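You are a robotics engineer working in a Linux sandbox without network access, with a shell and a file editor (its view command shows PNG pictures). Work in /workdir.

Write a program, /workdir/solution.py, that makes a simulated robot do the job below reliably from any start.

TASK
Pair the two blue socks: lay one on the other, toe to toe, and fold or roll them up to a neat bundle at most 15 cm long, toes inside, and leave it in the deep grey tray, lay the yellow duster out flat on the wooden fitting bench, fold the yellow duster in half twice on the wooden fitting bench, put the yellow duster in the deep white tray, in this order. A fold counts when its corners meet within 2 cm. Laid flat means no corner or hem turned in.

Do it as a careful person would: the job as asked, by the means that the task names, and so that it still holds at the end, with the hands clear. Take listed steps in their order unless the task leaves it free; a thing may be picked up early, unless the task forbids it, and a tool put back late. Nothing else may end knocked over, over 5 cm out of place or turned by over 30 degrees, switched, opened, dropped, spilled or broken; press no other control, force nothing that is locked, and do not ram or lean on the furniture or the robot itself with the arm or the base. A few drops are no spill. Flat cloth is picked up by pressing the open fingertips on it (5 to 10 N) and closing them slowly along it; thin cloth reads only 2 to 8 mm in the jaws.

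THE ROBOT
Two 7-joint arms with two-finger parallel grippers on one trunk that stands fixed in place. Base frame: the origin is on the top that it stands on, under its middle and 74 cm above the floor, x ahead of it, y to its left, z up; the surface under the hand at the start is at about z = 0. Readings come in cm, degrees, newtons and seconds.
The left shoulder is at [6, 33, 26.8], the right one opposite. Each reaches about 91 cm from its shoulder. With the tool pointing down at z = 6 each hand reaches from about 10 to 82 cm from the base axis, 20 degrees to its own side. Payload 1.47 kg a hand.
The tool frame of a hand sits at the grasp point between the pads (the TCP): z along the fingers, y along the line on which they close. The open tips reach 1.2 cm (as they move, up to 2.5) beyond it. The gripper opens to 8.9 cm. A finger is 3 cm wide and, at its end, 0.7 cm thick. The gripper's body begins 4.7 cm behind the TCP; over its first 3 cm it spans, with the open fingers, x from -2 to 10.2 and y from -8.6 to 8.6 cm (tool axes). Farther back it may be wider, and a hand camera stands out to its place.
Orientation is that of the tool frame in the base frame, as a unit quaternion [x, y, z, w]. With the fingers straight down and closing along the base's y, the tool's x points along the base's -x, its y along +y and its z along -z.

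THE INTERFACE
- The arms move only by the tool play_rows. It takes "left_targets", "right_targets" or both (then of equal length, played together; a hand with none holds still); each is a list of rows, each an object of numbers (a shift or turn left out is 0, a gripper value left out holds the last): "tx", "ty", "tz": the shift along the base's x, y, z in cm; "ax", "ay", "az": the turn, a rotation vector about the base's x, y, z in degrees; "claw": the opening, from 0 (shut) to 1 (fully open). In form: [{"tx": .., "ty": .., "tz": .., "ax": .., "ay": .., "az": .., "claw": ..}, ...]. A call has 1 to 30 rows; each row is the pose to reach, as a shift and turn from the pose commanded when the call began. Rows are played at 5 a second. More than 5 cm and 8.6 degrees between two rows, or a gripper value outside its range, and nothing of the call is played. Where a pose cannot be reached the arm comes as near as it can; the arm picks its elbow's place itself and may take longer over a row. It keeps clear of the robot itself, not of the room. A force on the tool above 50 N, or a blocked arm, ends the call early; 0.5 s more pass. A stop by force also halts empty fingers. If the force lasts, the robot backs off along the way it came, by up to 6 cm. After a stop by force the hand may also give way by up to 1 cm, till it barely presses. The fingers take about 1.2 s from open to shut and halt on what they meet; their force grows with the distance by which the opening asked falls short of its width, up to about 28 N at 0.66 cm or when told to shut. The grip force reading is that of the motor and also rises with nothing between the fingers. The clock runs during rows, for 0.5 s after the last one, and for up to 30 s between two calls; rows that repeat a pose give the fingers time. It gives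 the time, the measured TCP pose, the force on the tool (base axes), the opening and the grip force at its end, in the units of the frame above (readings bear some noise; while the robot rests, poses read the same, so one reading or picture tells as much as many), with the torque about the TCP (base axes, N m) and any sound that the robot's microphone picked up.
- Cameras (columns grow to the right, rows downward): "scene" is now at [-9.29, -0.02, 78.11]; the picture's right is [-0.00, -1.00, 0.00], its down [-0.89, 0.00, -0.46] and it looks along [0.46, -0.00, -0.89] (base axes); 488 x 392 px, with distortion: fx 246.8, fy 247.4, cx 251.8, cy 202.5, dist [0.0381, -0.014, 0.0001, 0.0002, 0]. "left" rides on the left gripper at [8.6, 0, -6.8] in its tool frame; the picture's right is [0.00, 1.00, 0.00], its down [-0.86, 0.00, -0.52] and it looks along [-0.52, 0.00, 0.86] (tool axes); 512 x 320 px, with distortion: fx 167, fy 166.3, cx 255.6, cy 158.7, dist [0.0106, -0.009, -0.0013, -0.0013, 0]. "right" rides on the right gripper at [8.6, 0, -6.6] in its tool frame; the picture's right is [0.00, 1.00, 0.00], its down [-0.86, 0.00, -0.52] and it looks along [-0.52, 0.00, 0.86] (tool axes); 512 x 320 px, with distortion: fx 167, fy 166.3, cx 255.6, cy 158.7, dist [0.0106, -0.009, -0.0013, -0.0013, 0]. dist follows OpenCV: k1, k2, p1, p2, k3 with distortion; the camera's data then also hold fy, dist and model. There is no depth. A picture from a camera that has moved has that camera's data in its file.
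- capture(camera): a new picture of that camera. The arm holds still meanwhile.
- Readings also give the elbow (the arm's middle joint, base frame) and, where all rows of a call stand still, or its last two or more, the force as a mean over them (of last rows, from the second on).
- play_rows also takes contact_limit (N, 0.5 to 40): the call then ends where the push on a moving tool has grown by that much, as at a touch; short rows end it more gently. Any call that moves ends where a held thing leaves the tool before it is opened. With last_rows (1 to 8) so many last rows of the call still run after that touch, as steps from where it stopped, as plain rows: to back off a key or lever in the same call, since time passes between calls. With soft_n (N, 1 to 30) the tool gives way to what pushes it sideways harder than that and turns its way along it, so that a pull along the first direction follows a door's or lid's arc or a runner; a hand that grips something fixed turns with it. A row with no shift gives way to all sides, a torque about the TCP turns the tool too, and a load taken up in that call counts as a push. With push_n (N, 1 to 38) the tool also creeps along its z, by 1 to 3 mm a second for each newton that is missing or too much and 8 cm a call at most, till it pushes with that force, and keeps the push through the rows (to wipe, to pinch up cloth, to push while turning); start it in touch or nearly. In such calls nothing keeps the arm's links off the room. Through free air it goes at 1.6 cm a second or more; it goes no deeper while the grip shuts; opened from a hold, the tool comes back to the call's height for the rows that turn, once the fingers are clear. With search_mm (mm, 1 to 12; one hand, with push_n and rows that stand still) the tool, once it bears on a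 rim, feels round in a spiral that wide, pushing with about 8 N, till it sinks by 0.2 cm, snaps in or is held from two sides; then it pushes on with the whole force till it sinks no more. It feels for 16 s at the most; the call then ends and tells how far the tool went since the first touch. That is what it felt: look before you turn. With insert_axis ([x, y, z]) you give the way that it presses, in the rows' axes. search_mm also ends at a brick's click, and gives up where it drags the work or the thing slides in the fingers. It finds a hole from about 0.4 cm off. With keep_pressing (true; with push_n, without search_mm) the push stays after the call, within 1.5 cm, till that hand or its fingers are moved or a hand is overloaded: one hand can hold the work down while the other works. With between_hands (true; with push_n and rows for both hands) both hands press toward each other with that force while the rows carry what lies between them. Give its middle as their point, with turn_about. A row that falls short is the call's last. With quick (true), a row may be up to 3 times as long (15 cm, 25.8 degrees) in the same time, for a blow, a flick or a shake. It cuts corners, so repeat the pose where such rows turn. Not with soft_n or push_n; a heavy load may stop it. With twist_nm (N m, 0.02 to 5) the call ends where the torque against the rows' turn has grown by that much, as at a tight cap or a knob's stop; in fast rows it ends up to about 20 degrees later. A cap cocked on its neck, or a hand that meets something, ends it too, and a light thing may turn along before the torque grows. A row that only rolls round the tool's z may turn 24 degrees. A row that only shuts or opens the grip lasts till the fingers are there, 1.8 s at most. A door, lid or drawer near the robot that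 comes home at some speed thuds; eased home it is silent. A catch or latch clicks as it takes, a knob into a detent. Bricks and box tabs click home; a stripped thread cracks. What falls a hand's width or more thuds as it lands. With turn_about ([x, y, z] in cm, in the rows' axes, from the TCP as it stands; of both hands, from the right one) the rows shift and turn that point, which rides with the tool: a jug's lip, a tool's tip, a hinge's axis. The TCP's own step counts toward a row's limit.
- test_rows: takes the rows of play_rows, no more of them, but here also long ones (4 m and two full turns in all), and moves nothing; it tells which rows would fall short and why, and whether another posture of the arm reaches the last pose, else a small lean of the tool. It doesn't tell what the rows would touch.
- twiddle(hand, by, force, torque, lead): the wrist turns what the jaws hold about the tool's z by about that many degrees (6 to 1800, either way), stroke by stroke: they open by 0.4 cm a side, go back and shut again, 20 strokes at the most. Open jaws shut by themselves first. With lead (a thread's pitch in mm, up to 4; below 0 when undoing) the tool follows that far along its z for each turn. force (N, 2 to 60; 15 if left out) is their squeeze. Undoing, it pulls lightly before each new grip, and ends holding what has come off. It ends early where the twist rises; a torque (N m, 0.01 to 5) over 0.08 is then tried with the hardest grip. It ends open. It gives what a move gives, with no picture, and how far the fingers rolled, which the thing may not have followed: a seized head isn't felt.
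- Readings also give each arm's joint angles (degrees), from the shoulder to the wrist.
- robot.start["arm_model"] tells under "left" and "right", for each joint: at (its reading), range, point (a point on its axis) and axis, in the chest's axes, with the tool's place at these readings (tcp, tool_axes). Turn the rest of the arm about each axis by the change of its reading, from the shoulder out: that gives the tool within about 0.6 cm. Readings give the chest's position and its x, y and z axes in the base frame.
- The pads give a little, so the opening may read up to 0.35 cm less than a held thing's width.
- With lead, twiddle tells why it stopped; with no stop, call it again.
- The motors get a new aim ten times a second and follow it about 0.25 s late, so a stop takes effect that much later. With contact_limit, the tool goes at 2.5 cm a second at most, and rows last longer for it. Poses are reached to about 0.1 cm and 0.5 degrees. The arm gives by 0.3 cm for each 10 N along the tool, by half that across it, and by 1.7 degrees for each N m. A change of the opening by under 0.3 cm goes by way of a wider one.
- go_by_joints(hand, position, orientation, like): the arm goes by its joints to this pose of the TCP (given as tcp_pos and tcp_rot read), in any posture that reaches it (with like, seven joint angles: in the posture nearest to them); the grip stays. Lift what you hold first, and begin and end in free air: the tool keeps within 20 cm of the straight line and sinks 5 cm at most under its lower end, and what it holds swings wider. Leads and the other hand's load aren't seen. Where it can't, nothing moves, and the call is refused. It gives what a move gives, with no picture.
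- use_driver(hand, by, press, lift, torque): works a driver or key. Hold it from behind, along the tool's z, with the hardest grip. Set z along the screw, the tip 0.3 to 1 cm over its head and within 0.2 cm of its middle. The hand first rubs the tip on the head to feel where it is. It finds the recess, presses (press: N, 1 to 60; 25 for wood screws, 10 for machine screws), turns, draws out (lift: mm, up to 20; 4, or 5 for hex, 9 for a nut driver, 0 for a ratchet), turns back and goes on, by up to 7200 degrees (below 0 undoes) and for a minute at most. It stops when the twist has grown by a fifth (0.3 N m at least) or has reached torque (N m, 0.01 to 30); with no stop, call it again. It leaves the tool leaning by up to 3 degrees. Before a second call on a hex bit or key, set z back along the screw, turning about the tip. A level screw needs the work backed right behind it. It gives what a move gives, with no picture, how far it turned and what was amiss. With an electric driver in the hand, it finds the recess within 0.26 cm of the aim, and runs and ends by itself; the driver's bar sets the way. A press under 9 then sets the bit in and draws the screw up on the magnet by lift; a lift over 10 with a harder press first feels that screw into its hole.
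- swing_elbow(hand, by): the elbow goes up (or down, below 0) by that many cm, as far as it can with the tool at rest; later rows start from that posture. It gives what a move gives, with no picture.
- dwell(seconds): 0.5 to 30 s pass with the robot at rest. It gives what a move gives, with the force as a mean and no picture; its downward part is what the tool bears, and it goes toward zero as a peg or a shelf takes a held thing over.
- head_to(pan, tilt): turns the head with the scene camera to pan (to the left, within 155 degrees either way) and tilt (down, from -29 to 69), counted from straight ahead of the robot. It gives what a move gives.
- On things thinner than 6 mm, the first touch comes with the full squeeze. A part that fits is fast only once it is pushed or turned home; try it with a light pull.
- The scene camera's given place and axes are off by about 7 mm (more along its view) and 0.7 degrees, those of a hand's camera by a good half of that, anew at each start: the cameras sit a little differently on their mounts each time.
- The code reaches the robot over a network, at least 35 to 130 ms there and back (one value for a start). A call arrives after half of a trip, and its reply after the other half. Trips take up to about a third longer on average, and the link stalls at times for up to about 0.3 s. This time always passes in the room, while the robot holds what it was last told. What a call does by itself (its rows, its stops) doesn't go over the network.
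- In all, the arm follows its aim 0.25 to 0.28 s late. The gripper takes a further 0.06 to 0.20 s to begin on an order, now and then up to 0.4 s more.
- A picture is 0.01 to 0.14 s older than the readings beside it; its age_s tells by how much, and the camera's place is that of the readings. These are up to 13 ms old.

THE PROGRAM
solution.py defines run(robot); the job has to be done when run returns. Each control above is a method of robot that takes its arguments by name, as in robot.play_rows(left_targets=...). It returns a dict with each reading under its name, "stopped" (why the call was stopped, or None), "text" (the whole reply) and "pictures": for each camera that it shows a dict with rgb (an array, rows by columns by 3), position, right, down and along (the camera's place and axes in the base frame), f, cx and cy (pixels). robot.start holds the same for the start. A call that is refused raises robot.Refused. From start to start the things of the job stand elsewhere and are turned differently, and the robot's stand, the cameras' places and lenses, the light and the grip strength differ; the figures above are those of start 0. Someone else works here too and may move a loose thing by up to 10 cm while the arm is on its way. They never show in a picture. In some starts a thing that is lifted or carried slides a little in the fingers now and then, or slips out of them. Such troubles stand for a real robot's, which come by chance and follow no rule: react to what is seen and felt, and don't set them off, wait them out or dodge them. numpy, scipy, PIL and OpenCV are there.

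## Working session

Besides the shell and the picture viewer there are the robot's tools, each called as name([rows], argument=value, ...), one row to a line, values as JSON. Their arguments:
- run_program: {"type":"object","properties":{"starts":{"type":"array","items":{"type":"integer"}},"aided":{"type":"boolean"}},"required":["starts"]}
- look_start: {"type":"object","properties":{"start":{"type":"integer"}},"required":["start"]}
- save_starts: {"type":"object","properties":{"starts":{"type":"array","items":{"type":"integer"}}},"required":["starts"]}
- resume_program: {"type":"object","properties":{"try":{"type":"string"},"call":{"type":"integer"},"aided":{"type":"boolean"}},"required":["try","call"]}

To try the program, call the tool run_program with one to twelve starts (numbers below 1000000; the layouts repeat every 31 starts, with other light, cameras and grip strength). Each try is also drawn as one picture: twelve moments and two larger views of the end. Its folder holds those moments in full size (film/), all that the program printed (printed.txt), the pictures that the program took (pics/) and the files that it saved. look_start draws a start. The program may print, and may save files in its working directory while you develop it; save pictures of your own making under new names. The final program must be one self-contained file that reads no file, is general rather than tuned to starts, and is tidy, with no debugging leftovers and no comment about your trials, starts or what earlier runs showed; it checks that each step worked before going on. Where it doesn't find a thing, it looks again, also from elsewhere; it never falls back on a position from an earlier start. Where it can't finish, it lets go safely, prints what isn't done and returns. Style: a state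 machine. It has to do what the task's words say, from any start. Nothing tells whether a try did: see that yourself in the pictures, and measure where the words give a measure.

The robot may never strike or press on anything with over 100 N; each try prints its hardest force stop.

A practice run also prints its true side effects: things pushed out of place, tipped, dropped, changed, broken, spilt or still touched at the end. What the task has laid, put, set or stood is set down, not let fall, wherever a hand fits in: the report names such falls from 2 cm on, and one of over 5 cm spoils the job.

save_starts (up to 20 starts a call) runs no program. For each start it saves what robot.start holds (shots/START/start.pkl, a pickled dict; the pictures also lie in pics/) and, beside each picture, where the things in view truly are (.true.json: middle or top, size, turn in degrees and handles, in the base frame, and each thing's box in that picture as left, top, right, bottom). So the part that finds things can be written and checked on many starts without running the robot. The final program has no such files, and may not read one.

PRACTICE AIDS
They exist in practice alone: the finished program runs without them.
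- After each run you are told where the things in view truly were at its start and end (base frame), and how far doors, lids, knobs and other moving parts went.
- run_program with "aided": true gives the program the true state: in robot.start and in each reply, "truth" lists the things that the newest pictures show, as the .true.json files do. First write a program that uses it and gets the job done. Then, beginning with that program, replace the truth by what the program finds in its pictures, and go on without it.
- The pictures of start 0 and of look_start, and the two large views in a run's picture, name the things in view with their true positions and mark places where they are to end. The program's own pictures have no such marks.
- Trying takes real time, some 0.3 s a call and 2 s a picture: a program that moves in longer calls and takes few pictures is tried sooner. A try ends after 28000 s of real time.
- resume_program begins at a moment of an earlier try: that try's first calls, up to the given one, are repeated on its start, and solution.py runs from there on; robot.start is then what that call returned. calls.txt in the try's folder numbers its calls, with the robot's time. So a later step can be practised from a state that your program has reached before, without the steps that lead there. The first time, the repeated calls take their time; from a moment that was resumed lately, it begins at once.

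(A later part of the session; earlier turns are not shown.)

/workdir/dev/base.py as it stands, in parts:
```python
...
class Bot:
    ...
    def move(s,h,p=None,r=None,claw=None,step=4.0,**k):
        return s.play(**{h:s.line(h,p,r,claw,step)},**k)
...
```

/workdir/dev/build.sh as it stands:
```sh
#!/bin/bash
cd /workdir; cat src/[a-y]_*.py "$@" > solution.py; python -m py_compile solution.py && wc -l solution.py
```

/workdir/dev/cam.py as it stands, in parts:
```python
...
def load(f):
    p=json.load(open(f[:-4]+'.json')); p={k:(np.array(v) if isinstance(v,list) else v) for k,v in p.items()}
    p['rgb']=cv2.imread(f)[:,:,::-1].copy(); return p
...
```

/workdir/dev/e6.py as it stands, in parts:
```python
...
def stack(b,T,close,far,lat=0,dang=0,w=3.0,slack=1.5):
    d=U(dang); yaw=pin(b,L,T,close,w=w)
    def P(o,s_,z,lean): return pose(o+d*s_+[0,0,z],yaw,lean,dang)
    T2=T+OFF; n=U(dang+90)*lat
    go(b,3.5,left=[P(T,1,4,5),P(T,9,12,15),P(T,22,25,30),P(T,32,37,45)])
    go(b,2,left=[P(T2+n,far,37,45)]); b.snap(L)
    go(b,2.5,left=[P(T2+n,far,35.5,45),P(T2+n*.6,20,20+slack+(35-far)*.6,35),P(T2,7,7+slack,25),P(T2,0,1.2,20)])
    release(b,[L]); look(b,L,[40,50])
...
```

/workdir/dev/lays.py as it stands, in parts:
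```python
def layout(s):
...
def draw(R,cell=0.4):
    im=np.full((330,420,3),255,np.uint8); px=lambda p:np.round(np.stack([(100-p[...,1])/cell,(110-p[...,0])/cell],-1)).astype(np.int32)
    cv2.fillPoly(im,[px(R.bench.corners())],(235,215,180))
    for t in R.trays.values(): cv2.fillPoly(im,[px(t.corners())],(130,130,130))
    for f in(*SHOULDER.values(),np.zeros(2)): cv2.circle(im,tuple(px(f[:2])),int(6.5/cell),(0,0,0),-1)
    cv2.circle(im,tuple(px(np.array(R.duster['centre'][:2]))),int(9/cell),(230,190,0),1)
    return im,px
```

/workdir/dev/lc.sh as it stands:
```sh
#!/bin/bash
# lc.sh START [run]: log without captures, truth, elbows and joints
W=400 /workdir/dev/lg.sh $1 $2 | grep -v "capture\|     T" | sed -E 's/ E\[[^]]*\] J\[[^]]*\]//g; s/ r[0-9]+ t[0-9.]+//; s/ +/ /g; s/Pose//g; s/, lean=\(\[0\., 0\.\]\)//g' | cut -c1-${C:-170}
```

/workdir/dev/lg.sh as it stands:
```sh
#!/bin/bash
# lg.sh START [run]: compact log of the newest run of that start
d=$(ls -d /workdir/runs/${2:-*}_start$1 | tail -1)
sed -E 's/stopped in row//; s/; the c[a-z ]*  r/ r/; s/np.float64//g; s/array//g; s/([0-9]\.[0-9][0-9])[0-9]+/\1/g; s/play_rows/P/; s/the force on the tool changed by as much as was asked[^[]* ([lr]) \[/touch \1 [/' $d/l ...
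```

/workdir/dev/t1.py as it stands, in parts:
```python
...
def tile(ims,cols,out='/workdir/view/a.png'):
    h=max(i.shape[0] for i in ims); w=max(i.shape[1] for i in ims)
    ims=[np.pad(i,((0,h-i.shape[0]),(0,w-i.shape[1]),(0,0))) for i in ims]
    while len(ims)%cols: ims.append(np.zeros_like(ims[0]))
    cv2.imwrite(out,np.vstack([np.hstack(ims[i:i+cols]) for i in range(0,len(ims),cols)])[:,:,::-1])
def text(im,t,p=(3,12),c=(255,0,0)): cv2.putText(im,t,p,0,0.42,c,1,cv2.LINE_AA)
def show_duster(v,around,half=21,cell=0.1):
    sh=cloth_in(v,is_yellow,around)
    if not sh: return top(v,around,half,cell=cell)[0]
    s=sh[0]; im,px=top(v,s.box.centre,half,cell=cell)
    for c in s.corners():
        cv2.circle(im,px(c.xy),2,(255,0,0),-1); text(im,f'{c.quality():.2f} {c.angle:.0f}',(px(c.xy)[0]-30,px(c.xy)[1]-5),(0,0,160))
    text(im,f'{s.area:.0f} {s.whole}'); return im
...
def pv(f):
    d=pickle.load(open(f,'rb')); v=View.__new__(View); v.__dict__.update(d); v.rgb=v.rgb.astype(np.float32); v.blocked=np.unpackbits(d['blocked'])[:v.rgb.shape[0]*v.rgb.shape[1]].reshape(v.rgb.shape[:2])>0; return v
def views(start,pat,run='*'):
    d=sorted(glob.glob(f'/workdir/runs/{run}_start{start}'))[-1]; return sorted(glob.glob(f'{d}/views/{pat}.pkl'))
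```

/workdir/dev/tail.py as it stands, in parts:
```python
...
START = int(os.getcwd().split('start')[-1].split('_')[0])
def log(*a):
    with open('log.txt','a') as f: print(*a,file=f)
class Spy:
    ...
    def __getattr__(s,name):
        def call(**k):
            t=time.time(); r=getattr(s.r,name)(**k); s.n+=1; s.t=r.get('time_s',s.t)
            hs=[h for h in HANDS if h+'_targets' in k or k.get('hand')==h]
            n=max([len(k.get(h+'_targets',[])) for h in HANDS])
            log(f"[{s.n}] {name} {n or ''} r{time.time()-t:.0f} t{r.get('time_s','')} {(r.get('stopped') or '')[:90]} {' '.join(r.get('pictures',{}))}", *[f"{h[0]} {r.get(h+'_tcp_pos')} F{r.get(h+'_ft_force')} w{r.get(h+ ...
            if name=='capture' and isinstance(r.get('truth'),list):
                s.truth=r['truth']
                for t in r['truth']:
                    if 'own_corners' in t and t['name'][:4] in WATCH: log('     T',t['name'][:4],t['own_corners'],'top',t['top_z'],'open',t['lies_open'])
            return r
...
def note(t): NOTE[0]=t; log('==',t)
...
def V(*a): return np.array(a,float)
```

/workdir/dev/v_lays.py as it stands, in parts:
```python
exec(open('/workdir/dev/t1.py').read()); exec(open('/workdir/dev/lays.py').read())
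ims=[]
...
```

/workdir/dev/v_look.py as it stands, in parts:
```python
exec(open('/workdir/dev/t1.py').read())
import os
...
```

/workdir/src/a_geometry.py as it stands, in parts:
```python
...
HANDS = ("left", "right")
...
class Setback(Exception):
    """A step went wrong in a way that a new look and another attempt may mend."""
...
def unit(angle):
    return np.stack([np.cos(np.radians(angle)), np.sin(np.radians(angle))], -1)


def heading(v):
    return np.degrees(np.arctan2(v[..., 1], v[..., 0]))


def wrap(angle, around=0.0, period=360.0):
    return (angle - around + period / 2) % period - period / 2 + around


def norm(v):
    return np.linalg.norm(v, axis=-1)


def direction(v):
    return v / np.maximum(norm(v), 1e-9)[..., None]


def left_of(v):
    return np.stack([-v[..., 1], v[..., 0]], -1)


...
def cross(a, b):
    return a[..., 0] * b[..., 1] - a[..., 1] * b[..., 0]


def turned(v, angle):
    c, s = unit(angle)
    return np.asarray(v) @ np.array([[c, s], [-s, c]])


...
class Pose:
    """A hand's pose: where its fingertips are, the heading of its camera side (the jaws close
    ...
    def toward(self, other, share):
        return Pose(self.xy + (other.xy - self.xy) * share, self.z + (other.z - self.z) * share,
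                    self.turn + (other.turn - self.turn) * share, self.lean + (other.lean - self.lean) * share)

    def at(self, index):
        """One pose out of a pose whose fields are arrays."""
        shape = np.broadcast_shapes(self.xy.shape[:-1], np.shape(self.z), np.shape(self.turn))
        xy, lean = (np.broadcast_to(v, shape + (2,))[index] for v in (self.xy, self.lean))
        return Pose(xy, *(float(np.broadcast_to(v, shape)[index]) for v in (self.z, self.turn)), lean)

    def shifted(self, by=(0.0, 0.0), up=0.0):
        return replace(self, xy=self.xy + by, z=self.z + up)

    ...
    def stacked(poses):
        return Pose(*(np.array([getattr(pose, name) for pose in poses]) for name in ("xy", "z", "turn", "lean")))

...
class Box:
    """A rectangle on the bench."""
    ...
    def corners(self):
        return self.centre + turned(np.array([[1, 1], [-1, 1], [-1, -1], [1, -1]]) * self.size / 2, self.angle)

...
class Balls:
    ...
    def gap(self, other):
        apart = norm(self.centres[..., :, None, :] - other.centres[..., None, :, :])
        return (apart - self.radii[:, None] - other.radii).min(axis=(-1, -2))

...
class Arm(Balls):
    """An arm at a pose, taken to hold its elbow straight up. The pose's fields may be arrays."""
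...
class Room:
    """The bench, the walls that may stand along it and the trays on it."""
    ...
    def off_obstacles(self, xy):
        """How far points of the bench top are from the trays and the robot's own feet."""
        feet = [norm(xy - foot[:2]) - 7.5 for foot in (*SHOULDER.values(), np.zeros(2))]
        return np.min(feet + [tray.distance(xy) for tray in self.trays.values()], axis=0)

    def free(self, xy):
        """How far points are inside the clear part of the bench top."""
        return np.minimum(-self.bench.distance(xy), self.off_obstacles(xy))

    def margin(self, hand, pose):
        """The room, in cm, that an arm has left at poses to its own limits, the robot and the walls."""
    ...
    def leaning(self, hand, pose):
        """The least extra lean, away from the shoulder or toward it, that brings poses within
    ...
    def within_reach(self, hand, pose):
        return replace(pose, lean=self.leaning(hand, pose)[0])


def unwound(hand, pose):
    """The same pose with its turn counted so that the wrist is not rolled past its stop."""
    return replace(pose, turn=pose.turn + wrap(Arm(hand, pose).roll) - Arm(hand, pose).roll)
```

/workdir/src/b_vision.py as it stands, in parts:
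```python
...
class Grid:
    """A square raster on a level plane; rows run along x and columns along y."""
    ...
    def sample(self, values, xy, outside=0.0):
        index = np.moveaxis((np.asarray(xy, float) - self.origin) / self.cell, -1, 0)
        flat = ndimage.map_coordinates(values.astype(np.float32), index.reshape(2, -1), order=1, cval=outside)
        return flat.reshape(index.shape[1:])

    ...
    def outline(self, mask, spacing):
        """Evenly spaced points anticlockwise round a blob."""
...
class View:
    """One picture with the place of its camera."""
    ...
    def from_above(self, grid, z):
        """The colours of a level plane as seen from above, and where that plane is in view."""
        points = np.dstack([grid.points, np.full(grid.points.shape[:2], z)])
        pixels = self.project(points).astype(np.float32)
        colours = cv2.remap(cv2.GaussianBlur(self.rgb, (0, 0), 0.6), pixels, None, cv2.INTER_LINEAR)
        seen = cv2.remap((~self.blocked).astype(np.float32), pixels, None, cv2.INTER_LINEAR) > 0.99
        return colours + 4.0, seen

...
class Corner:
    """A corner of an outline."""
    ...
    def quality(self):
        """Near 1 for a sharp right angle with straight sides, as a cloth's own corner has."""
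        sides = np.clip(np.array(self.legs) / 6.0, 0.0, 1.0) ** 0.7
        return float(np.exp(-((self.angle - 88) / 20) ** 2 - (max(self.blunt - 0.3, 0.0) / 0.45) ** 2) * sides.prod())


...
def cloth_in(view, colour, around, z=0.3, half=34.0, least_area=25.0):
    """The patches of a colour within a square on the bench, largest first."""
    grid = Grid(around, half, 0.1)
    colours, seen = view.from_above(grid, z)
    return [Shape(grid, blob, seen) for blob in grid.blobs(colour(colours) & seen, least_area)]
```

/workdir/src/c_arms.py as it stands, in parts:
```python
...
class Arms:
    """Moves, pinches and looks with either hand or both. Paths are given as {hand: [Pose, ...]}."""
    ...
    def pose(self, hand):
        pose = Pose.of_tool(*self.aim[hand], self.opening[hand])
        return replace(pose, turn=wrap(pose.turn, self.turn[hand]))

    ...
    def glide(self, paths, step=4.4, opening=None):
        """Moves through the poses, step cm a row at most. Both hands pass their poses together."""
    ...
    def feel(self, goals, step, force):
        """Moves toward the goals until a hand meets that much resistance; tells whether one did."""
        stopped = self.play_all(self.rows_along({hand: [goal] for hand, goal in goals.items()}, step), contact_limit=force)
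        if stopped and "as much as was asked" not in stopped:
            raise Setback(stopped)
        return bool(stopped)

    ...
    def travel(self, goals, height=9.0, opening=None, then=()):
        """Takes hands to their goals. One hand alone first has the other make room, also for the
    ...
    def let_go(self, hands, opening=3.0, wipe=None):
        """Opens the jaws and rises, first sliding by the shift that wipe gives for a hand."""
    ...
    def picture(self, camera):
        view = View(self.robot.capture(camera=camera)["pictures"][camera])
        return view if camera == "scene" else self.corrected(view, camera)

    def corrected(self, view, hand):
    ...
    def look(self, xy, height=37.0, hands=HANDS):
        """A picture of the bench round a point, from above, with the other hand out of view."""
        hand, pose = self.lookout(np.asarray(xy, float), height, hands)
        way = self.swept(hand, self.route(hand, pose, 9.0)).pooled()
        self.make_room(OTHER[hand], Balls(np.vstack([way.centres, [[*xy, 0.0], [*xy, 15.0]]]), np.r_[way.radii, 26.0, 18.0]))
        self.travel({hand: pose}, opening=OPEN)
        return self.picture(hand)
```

```bash
cd /workdir; cat > src/d_plans.py <<'EOF'


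# --------------------------------------------------------------------------------------------
# Plans for the duster
# --------------------------------------------------------------------------------------------

SIDE = 30.0                 # room to allow for the laid-out duster
RUN_UP = 5.0                # how far its hem is dragged when it is laid
HANG = 30.0                 # height at which it is held up
CORNER_JAWS = 4.0           # opening for a pinch at a corner
OVERHANG = 0.5              # how far outside a hem the outer finger starts
SIDE_IN = 1.2               # how far from the hem beside it a corner is pinched
LAND = 2.5                  # how far short of its place a folded-over hem is let go
SIGN = {"left": 1.0, "right": -1.0}


def corner_grip(corner, toward, turn_side):
    """The pinch at a corner that closes across the hem which leads most nearly toward a heading."""
    hem = max((turned(corner.inward, a) for a in (-45, 45)), key=lambda leg: leg @ toward)
    close = np.sqrt(2) * corner.inward - hem
    return Pose(corner.xy + close * (CORNER_JAWS / 2 - OVERHANG) + hem * SIDE_IN, 0.0, heading(hem * turn_side))


def upright_margin(room, hand, xy, axis):
    """The margin for pinching at points with the camera one way or the other along an axis."""
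    return np.max([room.margin(hand, unwound(hand, Pose(xy, 0.0, heading(axis * side)))) for side in (-1, 1)], axis=0)


def carry_margin(room, hand, xy, z, axis):
    """The same for carrying, where the hand may lean at a small cost."""
    leans = [room.leaning(hand, unwound(hand, Pose(xy, z, heading(axis * side)))) for side in (-1, 1)]
    return np.max([np.minimum(margin, 1.0) - norm(lean) / 60 for lean, margin in leans], axis=0)


def pair_score(room, stages):
    """How well both arms can take the poses of a two-handed move. The first poses are pinches."""
    scores = []
    for number, poses in enumerate(stages):
        if number == 0:
            scores += [3 * np.minimum(room.margin(hand, pose), 1.0) - 3 for hand, pose in poses.items()]
        else:
            leans = {hand: room.leaning(hand, pose) for hand, pose in poses.items()}
            scores += [3 * np.minimum(margin, 0.0) - norm(lean) / 30 for lean, margin in leans.values()]
            poses = {hand: replace(pose, lean=leans[hand][0]) for hand, pose in poses.items()}
        scores.append(np.minimum(Arm("left", poses["left"]).gap(Arm("right", poses["right"])) - 3.0, 0.0))
    return np.min(np.broadcast_arrays(*scores), axis=0)


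class Sites:
    """Places where both hands can lay the duster out and fold it, with a score for each."""

    def __init__(self, room, keep=500):
        x, y, angle = (v.ravel() for v in np.meshgrid(np.arange(10.0, 75.0, 2.0), np.arange(-45.0, 60.0, 2.0), np.arange(0.0, 360.0, 7.5)))
        centre, ahead = np.stack([x, y], -1), unit(angle)
        across = left_of(ahead) * np.sign(ahead[:, :1])
        use = (across[:, 1] > 0.45) & (room.free(centre) > SIDE / 2)
        centre, ahead, across = centre[use], ahead[use], across[use]
        rim = [(a, b) for a in np.linspace(-SIDE / 2 - RUN_UP / 2, SIDE / 2, 7) for b in np.linspace(-SIDE / 2, SIDE / 2, 7)]
        clear = np.min([room.free(centre + ahead * a + across * b) for a, b in rim], axis=0)
        use = clear > 1.0
        centre, ahead, across, clear = centre[use], ahead[use], across[use], clear[use]

        def both(margin, along, *z):
            return np.min([margin(room, hand, centre + ahead * along + across * SIGN[hand] * (SIDE / 2 - SIDE_IN), *z, across)
                           for hand in HANDS], axis=0)

        pinch = [both(upright_margin, end * (SIDE / 2 - 1.5)) for end in (1, -1)]
        reach = [both(carry_margin, end * (SIDE / 2 - 2.0), 1.0) for end in (1, -1)]
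        lay = np.minimum(both(carry_margin, -SIDE / 2 - RUN_UP, HANG), reach[0])
        fold = np.maximum(np.minimum(pinch[0], reach[1]), np.minimum(pinch[1], reach[0]))
        score = (3 * lay + 3 * np.minimum(fold, 1.0) + np.clip(pinch, -3.0, 2.5).sum(axis=0) / 2
                 + 0.7 * np.minimum(clear, 6.0) + 2 * across[:, 1])
        best = np.concatenate([np.nonzero(way)[0][np.argsort(-score[way])[:keep // 2]] for way in (ahead[:, 0] > 0, ahead[:, 0] <= 0)])
        self.centre, self.ahead, self.across = centre[best], ahead[best], across[best]
        self.score = score[best] - score.max(initial=-np.inf)


@dataclass
class Spread:
    """How to take the duster by two corners and lay it out."""
    score: float
    grips: dict
    turns: dict
    centre: np.ndarray
    ahead: np.ndarray
    across: np.ndarray

    def held(self, along, z, gap):
        return {hand: Pose(self.centre + self.ahead * along + self.across * SIGN[hand] * gap / 2, z, self.turns[hand]) for hand in HANDS}


def plan_spread(room, sites, corners):
    """The best way to lay the duster out by the corner for each hand."""
    hem = direction(corners["left"].xy - corners["right"].xy)
    swing = wrap(heading(sites.across) - heading(hem))
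    body = np.sign(cross(hem, corners["left"].inward + corners["right"].inward))
    flipped = body * cross(sites.across, sites.ahead) > 0
    plans = []
    for sides in ((-1, -1), (1, -1), (1, 1), (-1, 1)):
        grips = {hand: unwound(hand, corner_grip(corners[hand], -SIGN[hand] * hem, side)) for hand, side in zip(HANDS, sides)}
        if pair_score(room, [grips]) < -4:
            continue
        turns = {hand: wrap(heading(sites.across), grips[hand].turn + swing, 180.0) for hand in HANDS}
        ways = Spread(0.0, grips, turns, sites.centre, sites.ahead, sites.across)
        hang = ways.held(-SIDE / 2 - RUN_UP, HANG, norm(grips["left"].xy - grips["right"].xy) - 1.0)
        halfway = {hand: replace(grips[hand].toward(hang[hand], 0.4), z=HANG - 5) for hand in HANDS}
        score = (2 * pair_score(room, [grips, halfway, hang, ways.held(SIDE / 2 - 1.5, 1.0, SIDE - 2 * SIDE_IN)]) + sites.score
                 - 4.0 * flipped - np.abs(swing) / 90 - norm(hang["left"].xy - grips["left"].xy) / 60)
        i = score.argmax()
        plans.append(Spread(score[i], grips, {hand: turns[hand][i] for hand in HANDS}, sites.centre[i], sites.ahead[i], sites.across[i]))
    return max(plans, key=lambda plan: plan.score, default=None)


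def fold_path(grip, goal, end_height):
    """The arc along which a pinched hem is carried over to a goal."""
    way = goal - grip.xy
    return [replace(grip, xy=grip.xy + way * share, z=max(rise * norm(way), end_height + lift))
            for share, rise, lift in ((0.03, 0.0, 1.5), (0.25, 0.28, 0.0), (0.5, 0.38, 0.0), (0.75, 0.28, 0.0), (0.95, 0.0, 2.0), (1.0, 0.0, 0.0))]


def plan_first_fold(room, corners):
    """The best hem to carry over with both hands: its score, the pinches and where they go."""
    plans = []
    for i in range(4):
        for order in (1, -1):
            source = dict(zip(HANDS, (corners[i], corners[(i + 1) % 4])[::order]))
            target = dict(zip(HANDS, (corners[i - 1], corners[(i + 2) % 4])[::order]))
            hem = direction(source["left"].xy - source["right"].xy)
            over = direction(sum(target[hand].xy - source[hand].xy for hand in HANDS))
            goals = {hand: target[hand].xy - over * LAND - SIGN[hand] * hem * SIDE_IN for hand in HANDS}
            for sides in ((-1, -1), (1, -1), (1, 1), (-1, 1)) if hem[1] > 0.2 else ():
                grips = {hand: unwound(hand, corner_grip(source[hand], -SIGN[hand] * hem, side)) for hand, side in zip(HANDS, sides)}
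                paths = {hand: fold_path(grips[hand], goals[hand], 1.0) for hand in HANDS}
                score = pair_score(room, [grips] + [{hand: paths[hand][k] for hand in HANDS} for k in (2, -1)])
                plans.append((score + 0.3 * hem[1], grips, goals))
    return max(plans, key=lambda plan: plan[0])
EOF
cat > dev/v_sites.py <<'EOF'
exec(open('/workdir/dev/t1.py').read()); exec(open('/workdir/dev/lays.py').read())
import time
ims=[]
for s in range(31):
    R=layout(s); im,px=draw(R); t=time.time(); S=Sites(R); t=time.time()-t
    out=[]
    for way,col in((S.ahead[:,0]>0,(255,0,0)),(S.ahead[:,0]<=0,(0,0,255))):
        if not way.any(): continue
        i=np.nonzero(way)[0][S.score[way].argmax()]; b=Box(S.centre[i],heading(S.ahead[i]),np.array([30.,30]))
        cv2.polylines(im,[px(b.corners())],True,col,3); cv2.arrowedLine(im,tuple(px(S.centre[i]-20*S.ahead[i])),tuple(px(S.centre[i]+10*S.ahead[i])),col,3)
        cs=[Corner(p,direction(b.centre-p),90,(30,30),0,0) for p in b.corners()]
        out.append(f'{S.score[i]:.1f}/{plan_first_fold(R,cs)[0]:.1f}')
    cv2.putText(im,f'{s} '+' '.join(out),(5,30),0,1.0,(0,0,0),2); print(s,round(t,1),len(S.score),end='; ')
    ims.append(cv2.resize(im,None,fx=.5,fy=.5,interpolation=cv2.INTER_AREA))
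tile(ims,7)
EOF
python dev/v_sites.py
```

```text
0 2.4 500; 1 2.4 500; 2 4.0 500; 3 1.0 500; 4 3.0 500; 5 0.4 500; 6 3.5 500; 7 3.4 500; 8 2.7 500; 9 2.7 500; 10 2.6 500; 11 2.9 500; 12 2.4 500; 13 4.1 500; 14 3.3 500; 15 2.6 500; 16 4.3 500; 17 4.1 500; 18 2.5 500; 19 2.6 500; 20 3.4 500; 21 0.9 500; 22 4.4 500; 23 3.5 500; 24 1.0 500; 25 2.4 500; 26 2.6 500; 27 2.9 500; 28 1.8 500; 29 4.2 500; 30 1.8 500; 
```

View /workdir/view/a.png

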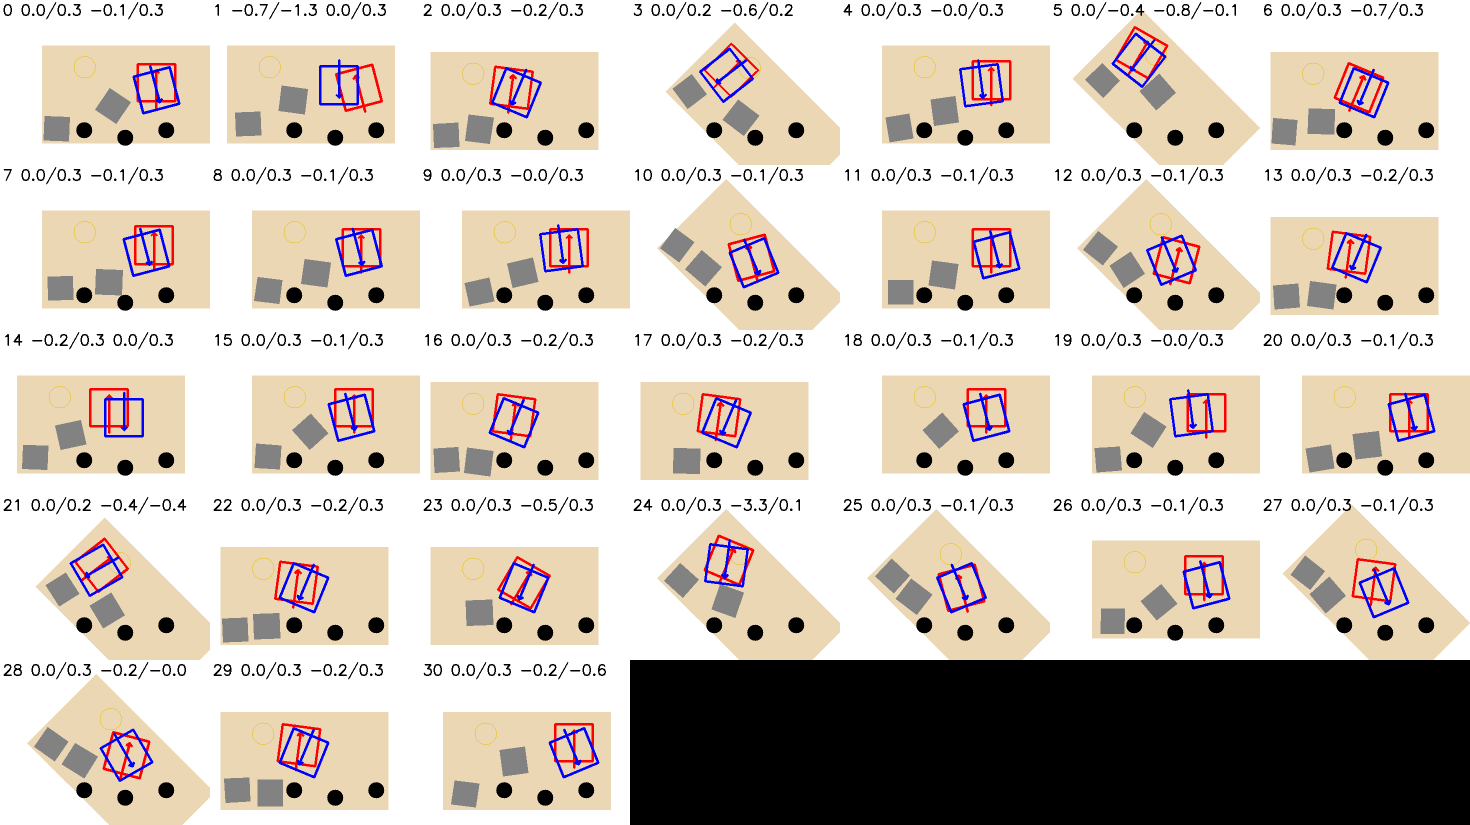

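```bash
cd /workdir; ls src; sed -n '/def check_hold/,/def picture/p' src/c_arms.py
```

```text
a_geometry.py
b_vision.py
c_arms.py
d_plans.py
    def check_hold(self, hands):
        for hand in hands:
            if self.width(hand) < 0.15:
                raise Setback(f"the {hand} hand holds nothing")

    def let_go(self, hands, opening=3.0, wipe=None):
        """Opens the jaws and rises, first sliding by the shift that wipe gives for a hand."""
        poses = {hand: self.pose(hand) for hand in hands}
        self.set_jaws(poses, opening)
        if wipe:
            poses = {hand: pose.shifted(wipe[hand]) for hand, pose in poses.items()}
            self.glide({hand: [pose] for hand, pose in poses.items()}, 1.2)
        self.glide({hand: [pose.shifted(up=3), pose.shifted(up=8)] for hand, pose in poses.items()}, 2.7)

    def picture(self, camera):
```

```bash
cd /workdir; cat >> src/b_vision.py <<'EOF'


def shift_since(shape, view, colour, near):
    """How far a shape's outline round a point is out in a newer picture; None if it is not there."""
    grid = Grid(near, 9.0, 0.1)
    colours, seen = view.from_above(grid, 0.3)
    mask = ndimage.binary_opening(colour(colours) & seen, iterations=2)
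    distance = ndimage.distance_transform_edt(~(mask & ndimage.binary_dilation(seen & ~mask))) * grid.cell
    points = shape.outline[norm(shape.outline - near) < norm(shape.outline - near).min() + 3.5]
    points = points[grid.sample(ndimage.binary_erosion(seen, iterations=6), points) > 0.5]
    if len(points) < 10 or not mask.any():
        return None
    shifts = Grid(np.zeros(2), 1.5, 0.1).points.reshape(-1, 2)
    misfit = np.minimum(grid.sample(distance, points + shifts[:, None], 1.0), 1.0).mean(axis=1)
    best = (misfit + 0.06 * norm(shifts)).argmin()
    return shifts[best] if misfit[best] < 0.5 else None


def flat_square(shape):
    """The four corners, in order, of a cloth that lies flat with nothing turned in; else None."""
    corners = sorted(sorted(shape.corners(), key=Corner.quality)[-4:], key=lambda corner: corner.index)
    if not shape.whole or len(corners) < 4 or min(corner.quality() for corner in corners) < 0.45:
        return None
    points = np.array([corner.xy for corner in corners])
    sides = np.roll(points, -1, axis=0) - points
    dents = cross(direction(sides)[:, None], shape.outline - points[:, None]).min(axis=0)
    even = norm(sides).min() > 0.93 * norm(sides).max() and shape.area > 0.92 * norm(sides).max() ** 2
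    return corners if even and np.abs(dents).max() < 1.3 else None
EOF
cat >> src/d_plans.py <<'EOF'


def plan_second_fold(room, box):
    """The best end of the halved duster to carry over: its score, the hand, the pinch and its goal."""
    plans = []
    for hand in HANDS:
        for over in unit(box.angle + np.array([0.0, 180.0])):
            xy = box.centre - over * (box.size[0] / 2 - LAYERS_JAWS / 2 + LAYERS_OVERHANG)
            goal = box.centre + over * (box.size[0] / 2 - LAYERS_LAND)
            for side in (-90, 90):
                grip = unwound(hand, Pose(xy, 0.0, heading(over) + side))
                lean, margin = room.leaning(hand, Pose.stacked(fold_path(grip, goal, 2.0)))
                score = min(room.margin(hand, grip), 1.0) + min(margin.min(), 0.0) - norm(lean).max() / 60
                plans.append((score + 0.1 * (hand == "left"), hand, grip, goal))
    return max(plans, key=lambda plan: plan[0])


def plan_drag(room, corner):
    """The best way to pull the duster along by a corner, so that it opens and comes to lie where
    both hands reach it: its score, the hand, the pinch and the pose at which the pull ends."""
    ends = Grid((40.0, 10.0), 48.0, 4.0).points.reshape(-1, 2)
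    ends = ends[(room.free(ends) > 5.0) & (norm(ends - corner.xy) > 20.0)]
    length, way = norm(ends - corner.xy), direction(ends - corner.xy)
    tails = ends - 24.0 * way
    leftward = way[:, 1:] > 0
    reach = np.minimum(upright_margin(room, "left", np.where(leftward, ends, tails), way),
                       upright_margin(room, "right", np.where(leftward, tails, ends), way))
    lying = np.min([room.free(ends - way * back) - width for back, width in ((0, 6), (8, 10), (16, 14), (24, 14))], axis=0)
    passing = np.min([room.off_obstacles(ends - way * length[:, None] * share) for share in np.linspace(0, 0.8, 9)], axis=0)
    score = (np.minimum(reach, 4.0) + 0.6 * np.minimum(lying, 0.0) + 0.3 * np.minimum(passing - 12.0, 0.0)
             - 1.5 * (way @ corner.inward) + 2 * np.abs(way[:, 1]) - np.abs(length - 38.0) / 12)
    plans = []
    for hand in HANDS:
        for leg, side in ((45, 1), (45, -1), (-45, 1), (-45, -1)):
            grip = unwound(hand, corner_grip(corner, turned(corner.inward, leg), side))
            end = Pose(ends, 1.0, grip.turn + wrap(heading(-way) - heading(corner.inward)))
            total = score + 5 * (min(room.margin(hand, grip), 0.5) + np.minimum(room.leaning(hand, end)[1], 0.0))
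            plans.append((total.max() - abs(Arm(hand, grip).roll) / 300, hand, grip, end.at(total.argmax())))
    return max(plans, key=lambda plan: plan[0])
EOF
python - <<'EOF'
p='/workdir/src/d_plans.py'; s=open(p).read()
s=s.replace('''SIGN = {''','''LAYERS_JAWS, LAYERS_OVERHANG, LAYERS_LAND = 4.5, 0.5, 2.5   # the same for two layers
SIGN = {''')
open(p,'w').write(s)
EOF
cat > dev/d2.py <<'EOF'
import json
WATCH=['yell']
P=dict(z=0.9,wipe=0,fwipe=0,fz=1.2,f2z=1.8,slack=0.4,ropen=0.5)
class Job:
    def __init__(s,r):
        s.arms=A=Arms(r); T=r.start['truth']
        b=[t for t in T if 'bench' in t['name']][0]
        s.room=A.room=Room(Box(V(*b['top'][:2]),b['yaw'],V(134,78)))
        for t in T:
            if 'tray' in t['name']: s.room.trays[t['name'].split()[1]]=Box(V(*t.get('centre',t.get('top'))[:2]),t['yaw'],V(21,20))
            if 'duster' in t['name']: s.at=V(*t['centre'][:2])
        for h in HANDS: A.corrected(View(r.start['pictures'][h]),h)
        s.sites=Sites(s.room)
    def find(s,name):
        note(name)
        for _ in range(3):
            v=s.arms.look(s.at); sh=cloth_in(v,is_yellow,s.at)[0]; s.at=sh.box.centre
            if sh.whole: break
            s.at=s.at+3*direction(sh.outline[sh.unseen].mean(axis=0)-s.at)
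        log('area',round(sh.area),sh.whole,sh.box.size,[(c.xy.round(1).tolist(),round(c.quality(),2)) for c in sh.corners() if c.quality()>0.1]); return sh
    def take(s,grips,shape,opening,top=1.0,then=()):
        A=s.arms; A.travel({h:g.shifted(up=7) for h,g in grips.items()},opening=opening,then=then); out={}
        for h,g in grips.items():
            d=shift_since(shape,A.picture(h),is_yellow,g.xy); log('shift',h,d)
            if d is None: raise Setback('moved')
            out[h]=g.shifted(d)
        A.pinch(out,top); return out
    def drag(s,shape):
        A=s.arms; plans=[(plan_drag(s.room,c),c) for c in shape.corners() if c.quality()>0.02]
        (sc,h,g,end),c=max(plans,key=lambda p:p[0][0]+8*p[1].quality()); log('drag',sc,h,g,end)
        g=s.take({h:g},shape,CORNER_JAWS,1.5,then=[end.shifted(up=5)])[h]; L=norm(end.xy-g.xy)
        A.glide({h:[g.shifted(up=3),replace(g.toward(end,10/L),z=6,turn=end.turn),replace(g.toward(end,1-5/L),z=6,turn=end.turn),end]},3.5)
        A.let_go([h],CORNER_JAWS+0.5); s.at=end.xy-13*direction(end.xy-g.xy)
    def best_spread(s,shape):
        cs=[c for c in shape.corners() if c.quality()>0.2]; best=None
        for a in cs:
            for b in cs:
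                e=a.xy-b.xy
                if not(19<norm(e)<33 and direction(e)[1]>0.1): continue
                skew=max(abs(wrap(heading(a.inward)-heading(-e))),abs(wrap(heading(b.inward)-heading(e))))
                if cross(e,a.inward)*cross(e,b.inward)<0 or skew>100: continue
                p=plan_spread(s.room,s.sites,dict(left=a,right=b))
                if p is None or p.score<-14: continue
                p.score+=10*a.quality()*b.quality()
                if best is None or p.score>best.score: best=p
        return best
    def spread(s,shape,p):
        A=s.arms; log('spread',p); g=s.take(p.grips,shape,CORNER_JAWS); gap=norm(g['left'].xy-g['right'].xy)-1.0
        top=-SIDE/2-RUN_UP; hang=p.held(top,HANG,gap); e=direction(g['left'].xy-g['right'].xy)
        def path(*ps): return {h:[q[h] for q in ps] for h in HANDS}
        def between(share,z):
            mid=(g['left'].xy+g['right'].xy)/2*(1-share)+(p.centre+p.ahead*top)*share; ee=turned(e,share*wrap(heading(p.across)-heading(e)))
            return {h:Pose(mid+ee*SIGN[h]*gap/2,z,g[h].toward(hang[h],share).turn) for h in HANDS}
        A.glide(path(between(0,3),between(0.4,HANG-5),between(0.7,HANG),hang),3.5)
        hit=A.feel({h:s.room.within_reach(h,q) for h,q in p.held(top,HANG,SIDE+4).items()},0.2,2.5); gap=norm(A.pose('left').xy-A.pose('right').xy); log('taut',hit,gap); gap-=P['slack']
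        A.glide(path(p.held(top,HANG,gap))); A.picture('scene'); end=SIDE/2-1.5
        A.glide(path(p.held(top+3,HANG-4.5,gap),p.held(end-17,17,gap),p.held(end-3,3.5,gap),p.held(end,P['z'],gap)),2.5)
        A.let_go(HANDS,CORNER_JAWS+P['ropen'],wipe={h:p.ahead*P['wipe'] for h in HANDS} if P['wipe'] else None); s.at=p.centre
    def fold1(s,shape,cs):
        A=s.arms; sc,g,goals=plan_first_fold(s.room,cs); log('fold1',sc,g,goals); g=s.take(g,shape,CORNER_JAWS)
        e=direction(g['left'].xy-g['right'].xy); paths={h:fold_path(g[h],goals[h],P['fz']) for h in HANDS}
        paths={h:[q.shifted(-e*SIGN[h]*0.3*(i<5)) for i,q in enumerate(paths[h])] for h in HANDS}
        A.glide(paths,2.5); A.picture('left'); d=direction(goals['left']-g['left'].xy)
        A.let_go(HANDS,CORNER_JAWS+P['ropen'],wipe={h:d*P['fwipe'] for h in HANDS} if P['fwipe'] else None); s.at=s.at+d*7
    def fold2(s,shape):
        A=s.arms; sc,h,g,goal=plan_second_fold(s.room,shape.box); log('fold2',sc,h,g,goal)
        g=s.take({h:g},shape,LAYERS_JAWS,1.5,then=fold_path(g,goal,2))[h]; d=direction(goal-g.xy)
        A.glide({h:fold_path(g,goal,P['f2z'])},2.5); A.picture(h)
        A.let_go([h],LAYERS_JAWS+P['ropen'],wipe={h:d*P['fwipe']} if P['fwipe'] else None); s.at=s.at+d*7
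    def recover(s):
        A=s.arms; hs=[h for h in HANDS if A.opening[h]<1]
        if hs:
            A.glide({h:[replace(A.pose(h),z=2.0)] for h in hs},3.0); s.at=np.mean([A.pose(h).xy for h in hs],axis=0); A.let_go(hs,4.5)
    def flatten(s,tries=4):
        for i in range(tries+1):
            sh=s.find(f'look{i}'); cs=flat_square(sh)
            if cs: return sh,cs
            if i==tries: return None,None
            try:
                p=s.best_spread(sh)
                s.spread(sh,p) if p else s.drag(sh)
            except Setback as e: log('SETBACK',e); s.recover()
EOF
cat > dev/e10.py <<'EOF'
def main(r):
    k={7:0,0:1,2:2,4:3,10:4,14:5,8:6,13:7,25:8,9:9,16:10,27:11}[START%31]; G=globals()
    G['CORNER_JAWS'],G['OVERHANG']=[(4.0,0.5),(4.0,1.2),(3.3,0.4)][k%3]
    G['LAND']=G['LAYERS_LAND']=2.5; P['wipe']=P['fwipe']=[0,3.0][k//3%2]; P['ropen']=[0.5,2.0][k//6]
    G['LAYERS_JAWS'],G['LAYERS_OVERHANG']=[(4.5,0.5),(5.0,1.2)][k%2]
    log(k,P,CORNER_JAWS,OVERHANG,LAYERS_JAWS); J=Job(r); sh,cs=J.flatten(3)
    if not cs: return
    J.fold1(sh,cs); sh=J.find('fold1'); J.fold2(sh); J.find('fold2')
EOF
dev/build.sh dev/tail.py dev/d2.py dev/e10.py; python - <<'EOF'
import pickle,json
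print([ (t['name'],list(t)) for t in json.load(open('/workdir/shots/7/pics/000_scene.true.json'))['things']])
EOF
```

```text
1000 solution.py
[('blue sock', ['name', 'centre', 'corners', 'top_z', 'own_corners', 'lies_open', 'neck', 'box']), ('blue sock', ['name', 'centre', 'corners', 'top_z', 'own_corners', 'lies_open', 'neck', 'box']), ('yellow duster', ['name', 'centre', 'corners', 'top_z', 'own_corners', 'lies_open', 'box']), ('wooden fitting bench', ['name', 'top', 'size', 'yaw']), ('deep white tray', ['name', 'top', 'size', 'yaw']), ('deep grey tray', ['name', 'centre', 'size', 'yaw', 'tilt', 'foot_top_z', 'box']), ('deep white tray', ['name', 'centre', 'size', 'yaw', 'tilt', 'foot_top_z', 'box'])]
```

run_program(starts=[7], aided=true)

```text
start 7: the program ran to its end; ended at 103 s after 56 calls; force stops 0; side effects: none; picture: runs/017_start7/film.png
truly, at the start (base frame, cm): blue sock middle [40.0, 58.6, 0.3], its own corners (two of the hem, then the upper outer ends) [[21.9, 63.0, 0.6], [39.4, 50.2, 0.2], [59.4, 60.1, 0.3], [55.7, 66.7, 0.6]], the middle of its top edge [37.2, 59.8, 0.2], 100% lying open; blue sock middle [40.0, 46.9, 0.3], its own corners (two of the hem, then the upper outer ends) [[21.9, 51.3, 0.6], [39.4, 38.5, 0.2], [59.4, 48.4, 0.3], [55.7, 55.0, 0.6]], the middle of its top edge [37.2, 48.1, 0.2], 100% lying open; yellow duster middle [56.2, 32.4, 1.9], its own corners [[65.4, 38.7, 1.5], [64.7, 28.0, 0.3], [45.4, 26.5, 0.5], [60.3, 42.5, 1.5]], 30% lying open; wooden fitting bench top [34.5, -0.5, 0.0], turned -90.0 degrees; deep white tray top [16.5, 13.0, 0.4], turned 88.0 degrees; deep grey tray middle [11.6, 51.8, 2.3], turned -89.0 degrees; deep white tray middle [16.5, 13.0, 2.3], turned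 88.0 degrees
truly, at the end (base frame, cm): blue sock middle [40.0, 58.6, 0.3], its own corners (two of the hem, then the upper outer ends) [[21.9, 63.0, 0.6], [39.4, 50.2, 0.2], [59.4, 60.1, 0.3], [55.7, 66.7, 0.6]], the middle of its top edge [37.2, 59.8, 0.2], 100% lying open; blue sock middle [40.0, 46.9, 0.3], its own corners (two of the hem, then the upper outer ends) [[21.9, 51.3, 0.6], [39.4, 38.5, 0.2], [59.4, 48.4, 0.3], [55.7, 55.0, 0.6]], the middle of its top edge [37.2, 48.1, 0.2], 100% lying open; yellow duster middle [33.2, -23.0, 1.3], its own corners [[30.0, -33.8, 0.9], [28.7, -32.3, 0.9], [30.1, -31.9, 0.3], [22.7, -19.7, 0.3]], 33% lying open; wooden fitting bench top [34.5, -0.5, 0.0], turned -90.0 degrees; deep white tray top [16.5, 13.0, 0.4], turned 88.0 degrees; deep white tray middle [16.5, 13.0, 2.3], turned 88.0 degrees
```

```bash
cd /workdir; C=230 dev/lc.sh 7; grep "T yell" runs/017_start7/log.txt | uniq | cut -c1-150; cat > dev/v_all.py <<'EOF'
exec(open('/workdir/dev/t1.py').read())
import os
# v_all.py cols pattern starts... : every overview picture, from above
cols=int(sys.argv[1]); pat=sys.argv[2]; ims=[]
for s in sys.argv[3:]:
    row={}
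    for f in views(s,pat):
        v=pv(f); b=os.path.basename(f)[:-4].split('_')
        if b[1]=='scene' or v.position[2]<30: continue
        im=show_duster(v,v.position[:2],half=20,cell=0.165); text(im,f'{s} {b[2]} {b[0]}',(3,im.shape[0]-5)); row[b[2]]=im
    row=list(row.values())
    ims+=row if len(sys.argv)==4 else row[-cols:]+[np.zeros((9,9,3),np.uint8)]*(cols-len(row))
tile(ims,cols*(6//cols))
EOF
python dev/v_all.py 6 '*' 7
```

```text
start 7 Tue Dec 22 09:00:22 2026
0 {'z': 0.9, 'wipe': 0, 'fwipe': 0, 'fz': 1.2, 'f2z': 1.8, 'slack': 0.4, 'ropen': 0.5} 4.0 0.5 4.5
== look0
[1] P 12 l [61.12,27.54,28.56] F[0.4,0.6,1.3] w8.9 g0.1
area 253 True [22.68 18.07] [([50.3, 21.7], 0.84), ([65.3, 25.4], 0.41), ([45.6, 26.3], 0.75)]
drag 9.72 left (xy=([50.6 , 23.55]), z=0.0, turn=(-48.85)) (xy=([ 48., -18.]), z=1.0, turn=-48.26)
[3] P 22 r [31.54,-44.37,23.17] F[0.4,0.5,0.1] w8.87 g0.0
[4] P 27 l [50.69,23.54,9.42] F[-0.2,0.6,0.2] w4.0 g0.1
shift left [-0.4 0.4]
[6] P 2 l [50.24,23.98,4.21] F[-0.5,1.0,-0.1] w4.0 g0.1
[7] P 6 6 (left hand): touch l [50.28,23.95,3.07] F[-0.5,-0.6,2.4] w4.0 g0.6
[8] P 5 l [50.37,23.94,2.99] F[2.3,0.5,7.8] w0.47 g21.3
[9] P 15 l [47.94,-17.99,3.42] F[-0.6,0.6,0.5] w0.36 g20.8
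[10] P 1 l [47.92,-18.0,3.28] F[-0.7,0.4,-0.3] w4.44 g0.0
[11] P 4 l [47.89,-18.04,11.22] F[0.3,-0.2,-1.0] w4.44 g0.0
== look1
[12] P 12 l [43.44,-0.49,28.55] F[-0.3,-0.3,-0.4] w8.86 g0.1
area 499 True [27.55 24.64] [([43.3, -22.9], 0.93), ([65.3, -6.1], 0.88), ([58.9, 8.2], 0.84), ([38.0, 4.3], 0.98)]
spread Spread(score=(8.65), grips={'left': (xy=([39.7, 3.3]), z=0.0, turn=(-81.22)), 'right': (xy=([ 44.55, -21.38]), z=0.0, turn=(-78.14))}, turns={'left': (-74.99), 'right': (-74.99)}, centre=([ 40., -17.]), ahead=([-0.97, -0.26
[14] P 24 l [39.64,3.32,9.37] F[-0.3,-1.0,0.1] w3.99 g0.0 r [44.51,-21.23,9.34] F[-0.5,-0.5,-0.4] w3.99 g0.1
shift left [0. 0.2]
shift right [0. 0.]
[17] P 2 l [39.61,3.49,3.65] F[-0.6,0.0,-0.7] w3.99 g0.1 r [44.55,-21.4,3.67] F[0.0,0.5,0.3] w3.99 g0.0
[18] P 4 4 (left hand): touch l [39.68,3.46,2.78] F[0.3,0.4,3.3] w3.99 g0.7
[19] P 4 4 (right hand): touch r [44.6,-21.34,2.78] F[-1.0,-0.1,1.8] w3.99 g0.2
[20] P 5 l [39.96,3.47,2.83] F[1.6,0.6,7.0] w0.42 g20.7 r [44.69,-21.38,2.77] F[0.2,0.2,7.9] w0.45 g21.0
[21] P 13 l [56.11,-0.12,32.5] F[-0.3,-0.3,-0.7] w0.42 g20.4 r [62.36,-23.62,32.37] F[0.5,0.2,0.4] w0.45 g21.2
[22] P 25 7 (right hand): touch l [56.02,0.68,32.51] F[0.8,-2.4,0.5] w0.42 g21.1 r [62.57,-24.27,32.32] F[-0.3,1.4,0.8] w0.45 g20.8
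taut True 25.78
[23] P 1 l [56.02,0.51,32.28] F[0.5,-1.2,-0.3] w0.42 g20.9 r [62.58,-24.18,32.48] F[-0.2,0.4,-0.2] w0.45 g20.6
[25] P 20 l [23.56,-8.22,3.23] F[0.7,0.3,-0.7] w0.42 g21.7 r [30.23,-32.8,3.4] F[-0.6,0.5,0.4] w0.45 g20.9
[26] P 1 l [23.59,-8.19,3.18] F[0.5,-0.3,0.8] w4.52 g0.0 r [30.22,-32.77,3.25] F[-0.5,0.0,0.9] w4.39 g0.1
[27] P 4 l [23.65,-8.16,11.16] F[0.7,-1.5,-0.7] w4.52 g0.0 r [30.14,-32.86,11.19] F[-0.1,0.1,0.7] w4.39 g0.0
== look2
[28] P 7 r [31.47,-44.45,24.43] F[0.5,-0.1,-0.2] w4.39 g0.1
[29] P 12 l [38.61,-10.19,28.51] F[-0.6,0.1,-0.1] w8.87 g0.0
area 807 True [29.77 27.83] [([28.4, -34.4], 0.99), ([56.3, -26.1], 0.92), ([49.0, 0.7], 0.95), ([21.1, -8.1], 0.98)]
fold1 0.28 {'left': (xy=([47.93, -0.93]), z=0.0, turn=(-71.78)), 'right': (xy=([ 54.54, -25.3 ]), z=0.0, turn=(-75.15))} {'left': ([23.81, -8.55]), 'right': ([ 30.43, -32.48])}
[31] P 12 l [47.83,-0.98,9.3] F[0.9,0.3,-0.7] w3.99 g0.2 r [54.54,-25.44,9.47] F[0.5,-0.5,0.8] w4.06 g0.0
shift left [0. 0.]
shift right [-0.1 -0.2]
[34] P 2 l [47.82,-0.94,3.62] F[0.3,0.8,0.0] w3.99 g0.1 r [54.41,-25.51,3.84] F[0.2,-0.9,0.9] w4.06 g0.0
[35] P 4 4 (left hand): touch l [47.92,-0.99,2.79] F[-0.2,0.2,1.7] w3.99 g0.1
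[36] P 4 4 (right hand): touch r [54.39,-25.49,2.79] F[0.1,0.3,2.9] w4.06 g0.3
[37] P 5 l [47.88,-1.03,2.81] F[-0.4,-0.3,4.7] w0.44 g20.6 r [54.56,-25.54,2.77] F[0.3,-0.2,7.5] w0.48 g20.4
[38] P 15 l [23.71,-8.58,3.6] F[0.0,0.4,1.3] w0.44 g20.5 r [30.41,-32.54,3.6] F[-0.1,0.0,1.7] w0.45 g20.7
[40] P 1 l [23.81,-8.52,3.51] F[-1.2,-0.2,0.2] w4.44 g0.1 r [30.43,-32.55,3.47] F[0.3,-0.7,0.3] w4.42 g0.0
[41] P 4 l [23.74,-8.58,11.54] F[0.1,0.1,-0.6] w4.44 g0.0 r [30.48,-32.57,11.49] F[0.1,-0.3,-0.5] w4.42 g0.1
== fold1
[42] P 7 r [36.18,-46.43,24.25] F[1.2,-1.0,0.4] w4.42 g0.1
[43] P 7 l [28.89,-12.78,28.58] F[-0.8,0.3,0.0] w8.88 g0.0
area 422 True [28.29 15.49] [([29.2, -34.6], 1.0), ([43.7, -30.5], 0.98), ([35.6, -3.2], 0.96), ([21.6, -8.0], 0.87)]
fold2 1.1 left (xy=([29.09, -6.99]), z=0.0, turn=(-163.52)) [ 35.91 -30.05]
[45] P 19 l [29.05,-7.0,9.37] F[-0.5,0.4,-0.2] w4.43 g0.0
shift left [0. 0.1]
[47] P 2 l [29.07,-6.89,4.11] F[0.0,-0.7,0.0] w4.43 g0.0
[48] P 6 5 (left hand): touch l [29.12,-6.83,3.06] F[-0.3,-0.5,3.2] w4.47 g0.8
[49] P 5 l [29.16,-7.15,3.08] F[1.4,-2.4,7.7] w0.51 g20.9
[50] P 15 l [35.93,-30.09,4.23] F[0.4,1.0,0.7] w0.42 g20.9
[52] P 1 l [35.9,-30.08,4.02] F[1.5,-0.4,0.5] w4.99 g0.1
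[53] P 4 l [35.81,-30.15,12.05] F[0.6,0.8,-0.5] w4.99 g0.1
== fold2
[54] P 12 l [28.01,8.46,24.12] F[-0.8,0.3,-0.4] w4.99 g0.0
[55] P 12 r [35.5,-18.89,28.34] F[0.6,0.1,-0.3] w8.87 g0.1
area 275 True [21.82 16.94] [([22.9, -19.7], 0.42), ([30.0, -34.0], 0.53), ([43.2, -28.4], 0.85), ([39.9, -15.9], 0.3), ([25.0, -12.8], 0.81)]
end Tue Dec 22 09:05:32 2026
     T yell [[65.4, 38.7, 1.5], [64.7, 28.0, 0.3], [45.4, 26.5, 0.5], [60.3, 42.5, 1.5]] top 5.6 open 0.3
     T yell [[62.7, 2.3, 0.9], [62.5, -3.8, 0.3], [43.3, -22.6, 0.4], [37.9, 4.3, 0.5]] top 3.2 open 0.62
     T yell [[58.4, 2.0, 2.9], [62.5, -22.9, 3.3], [62.7, -24.9, 30.2], [55.8, 1.2, 31.3]] top 31.4 open 0.1
     T yell [[49.0, 0.6, 0.3], [56.2, -26.3, 0.3], [28.1, -34.0, 0.5], [21.4, -8.0, 1.2]] top 1.2 open 1.0
     T yell [[23.5, -7.6, 1.1], [30.8, -33.6, 1.2], [29.0, -34.0, 0.3], [22.2, -7.5, 0.9]] top 2.8 open 0.48
     T yell [[21.7, -8.0, 1.5], [29.2, -34.2, 1.5], [30.5, -33.8, 0.3], [23.2, -7.1, 0.4]] top 1.9 open 0.52
     T yell [[30.1, -33.9, 2.6], [28.7, -32.7, 0.9], [30.1, -32.3, 0.3], [23.0, -20.5, 0.3]] top 4.1 open 0.3
     T yell [[30.0, -33.8, 0.9], [28.7, -32.3, 0.9], [30.1, -31.9, 0.3], [22.7, -19.7, 0.3]] top 3.9 open 0.33
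```

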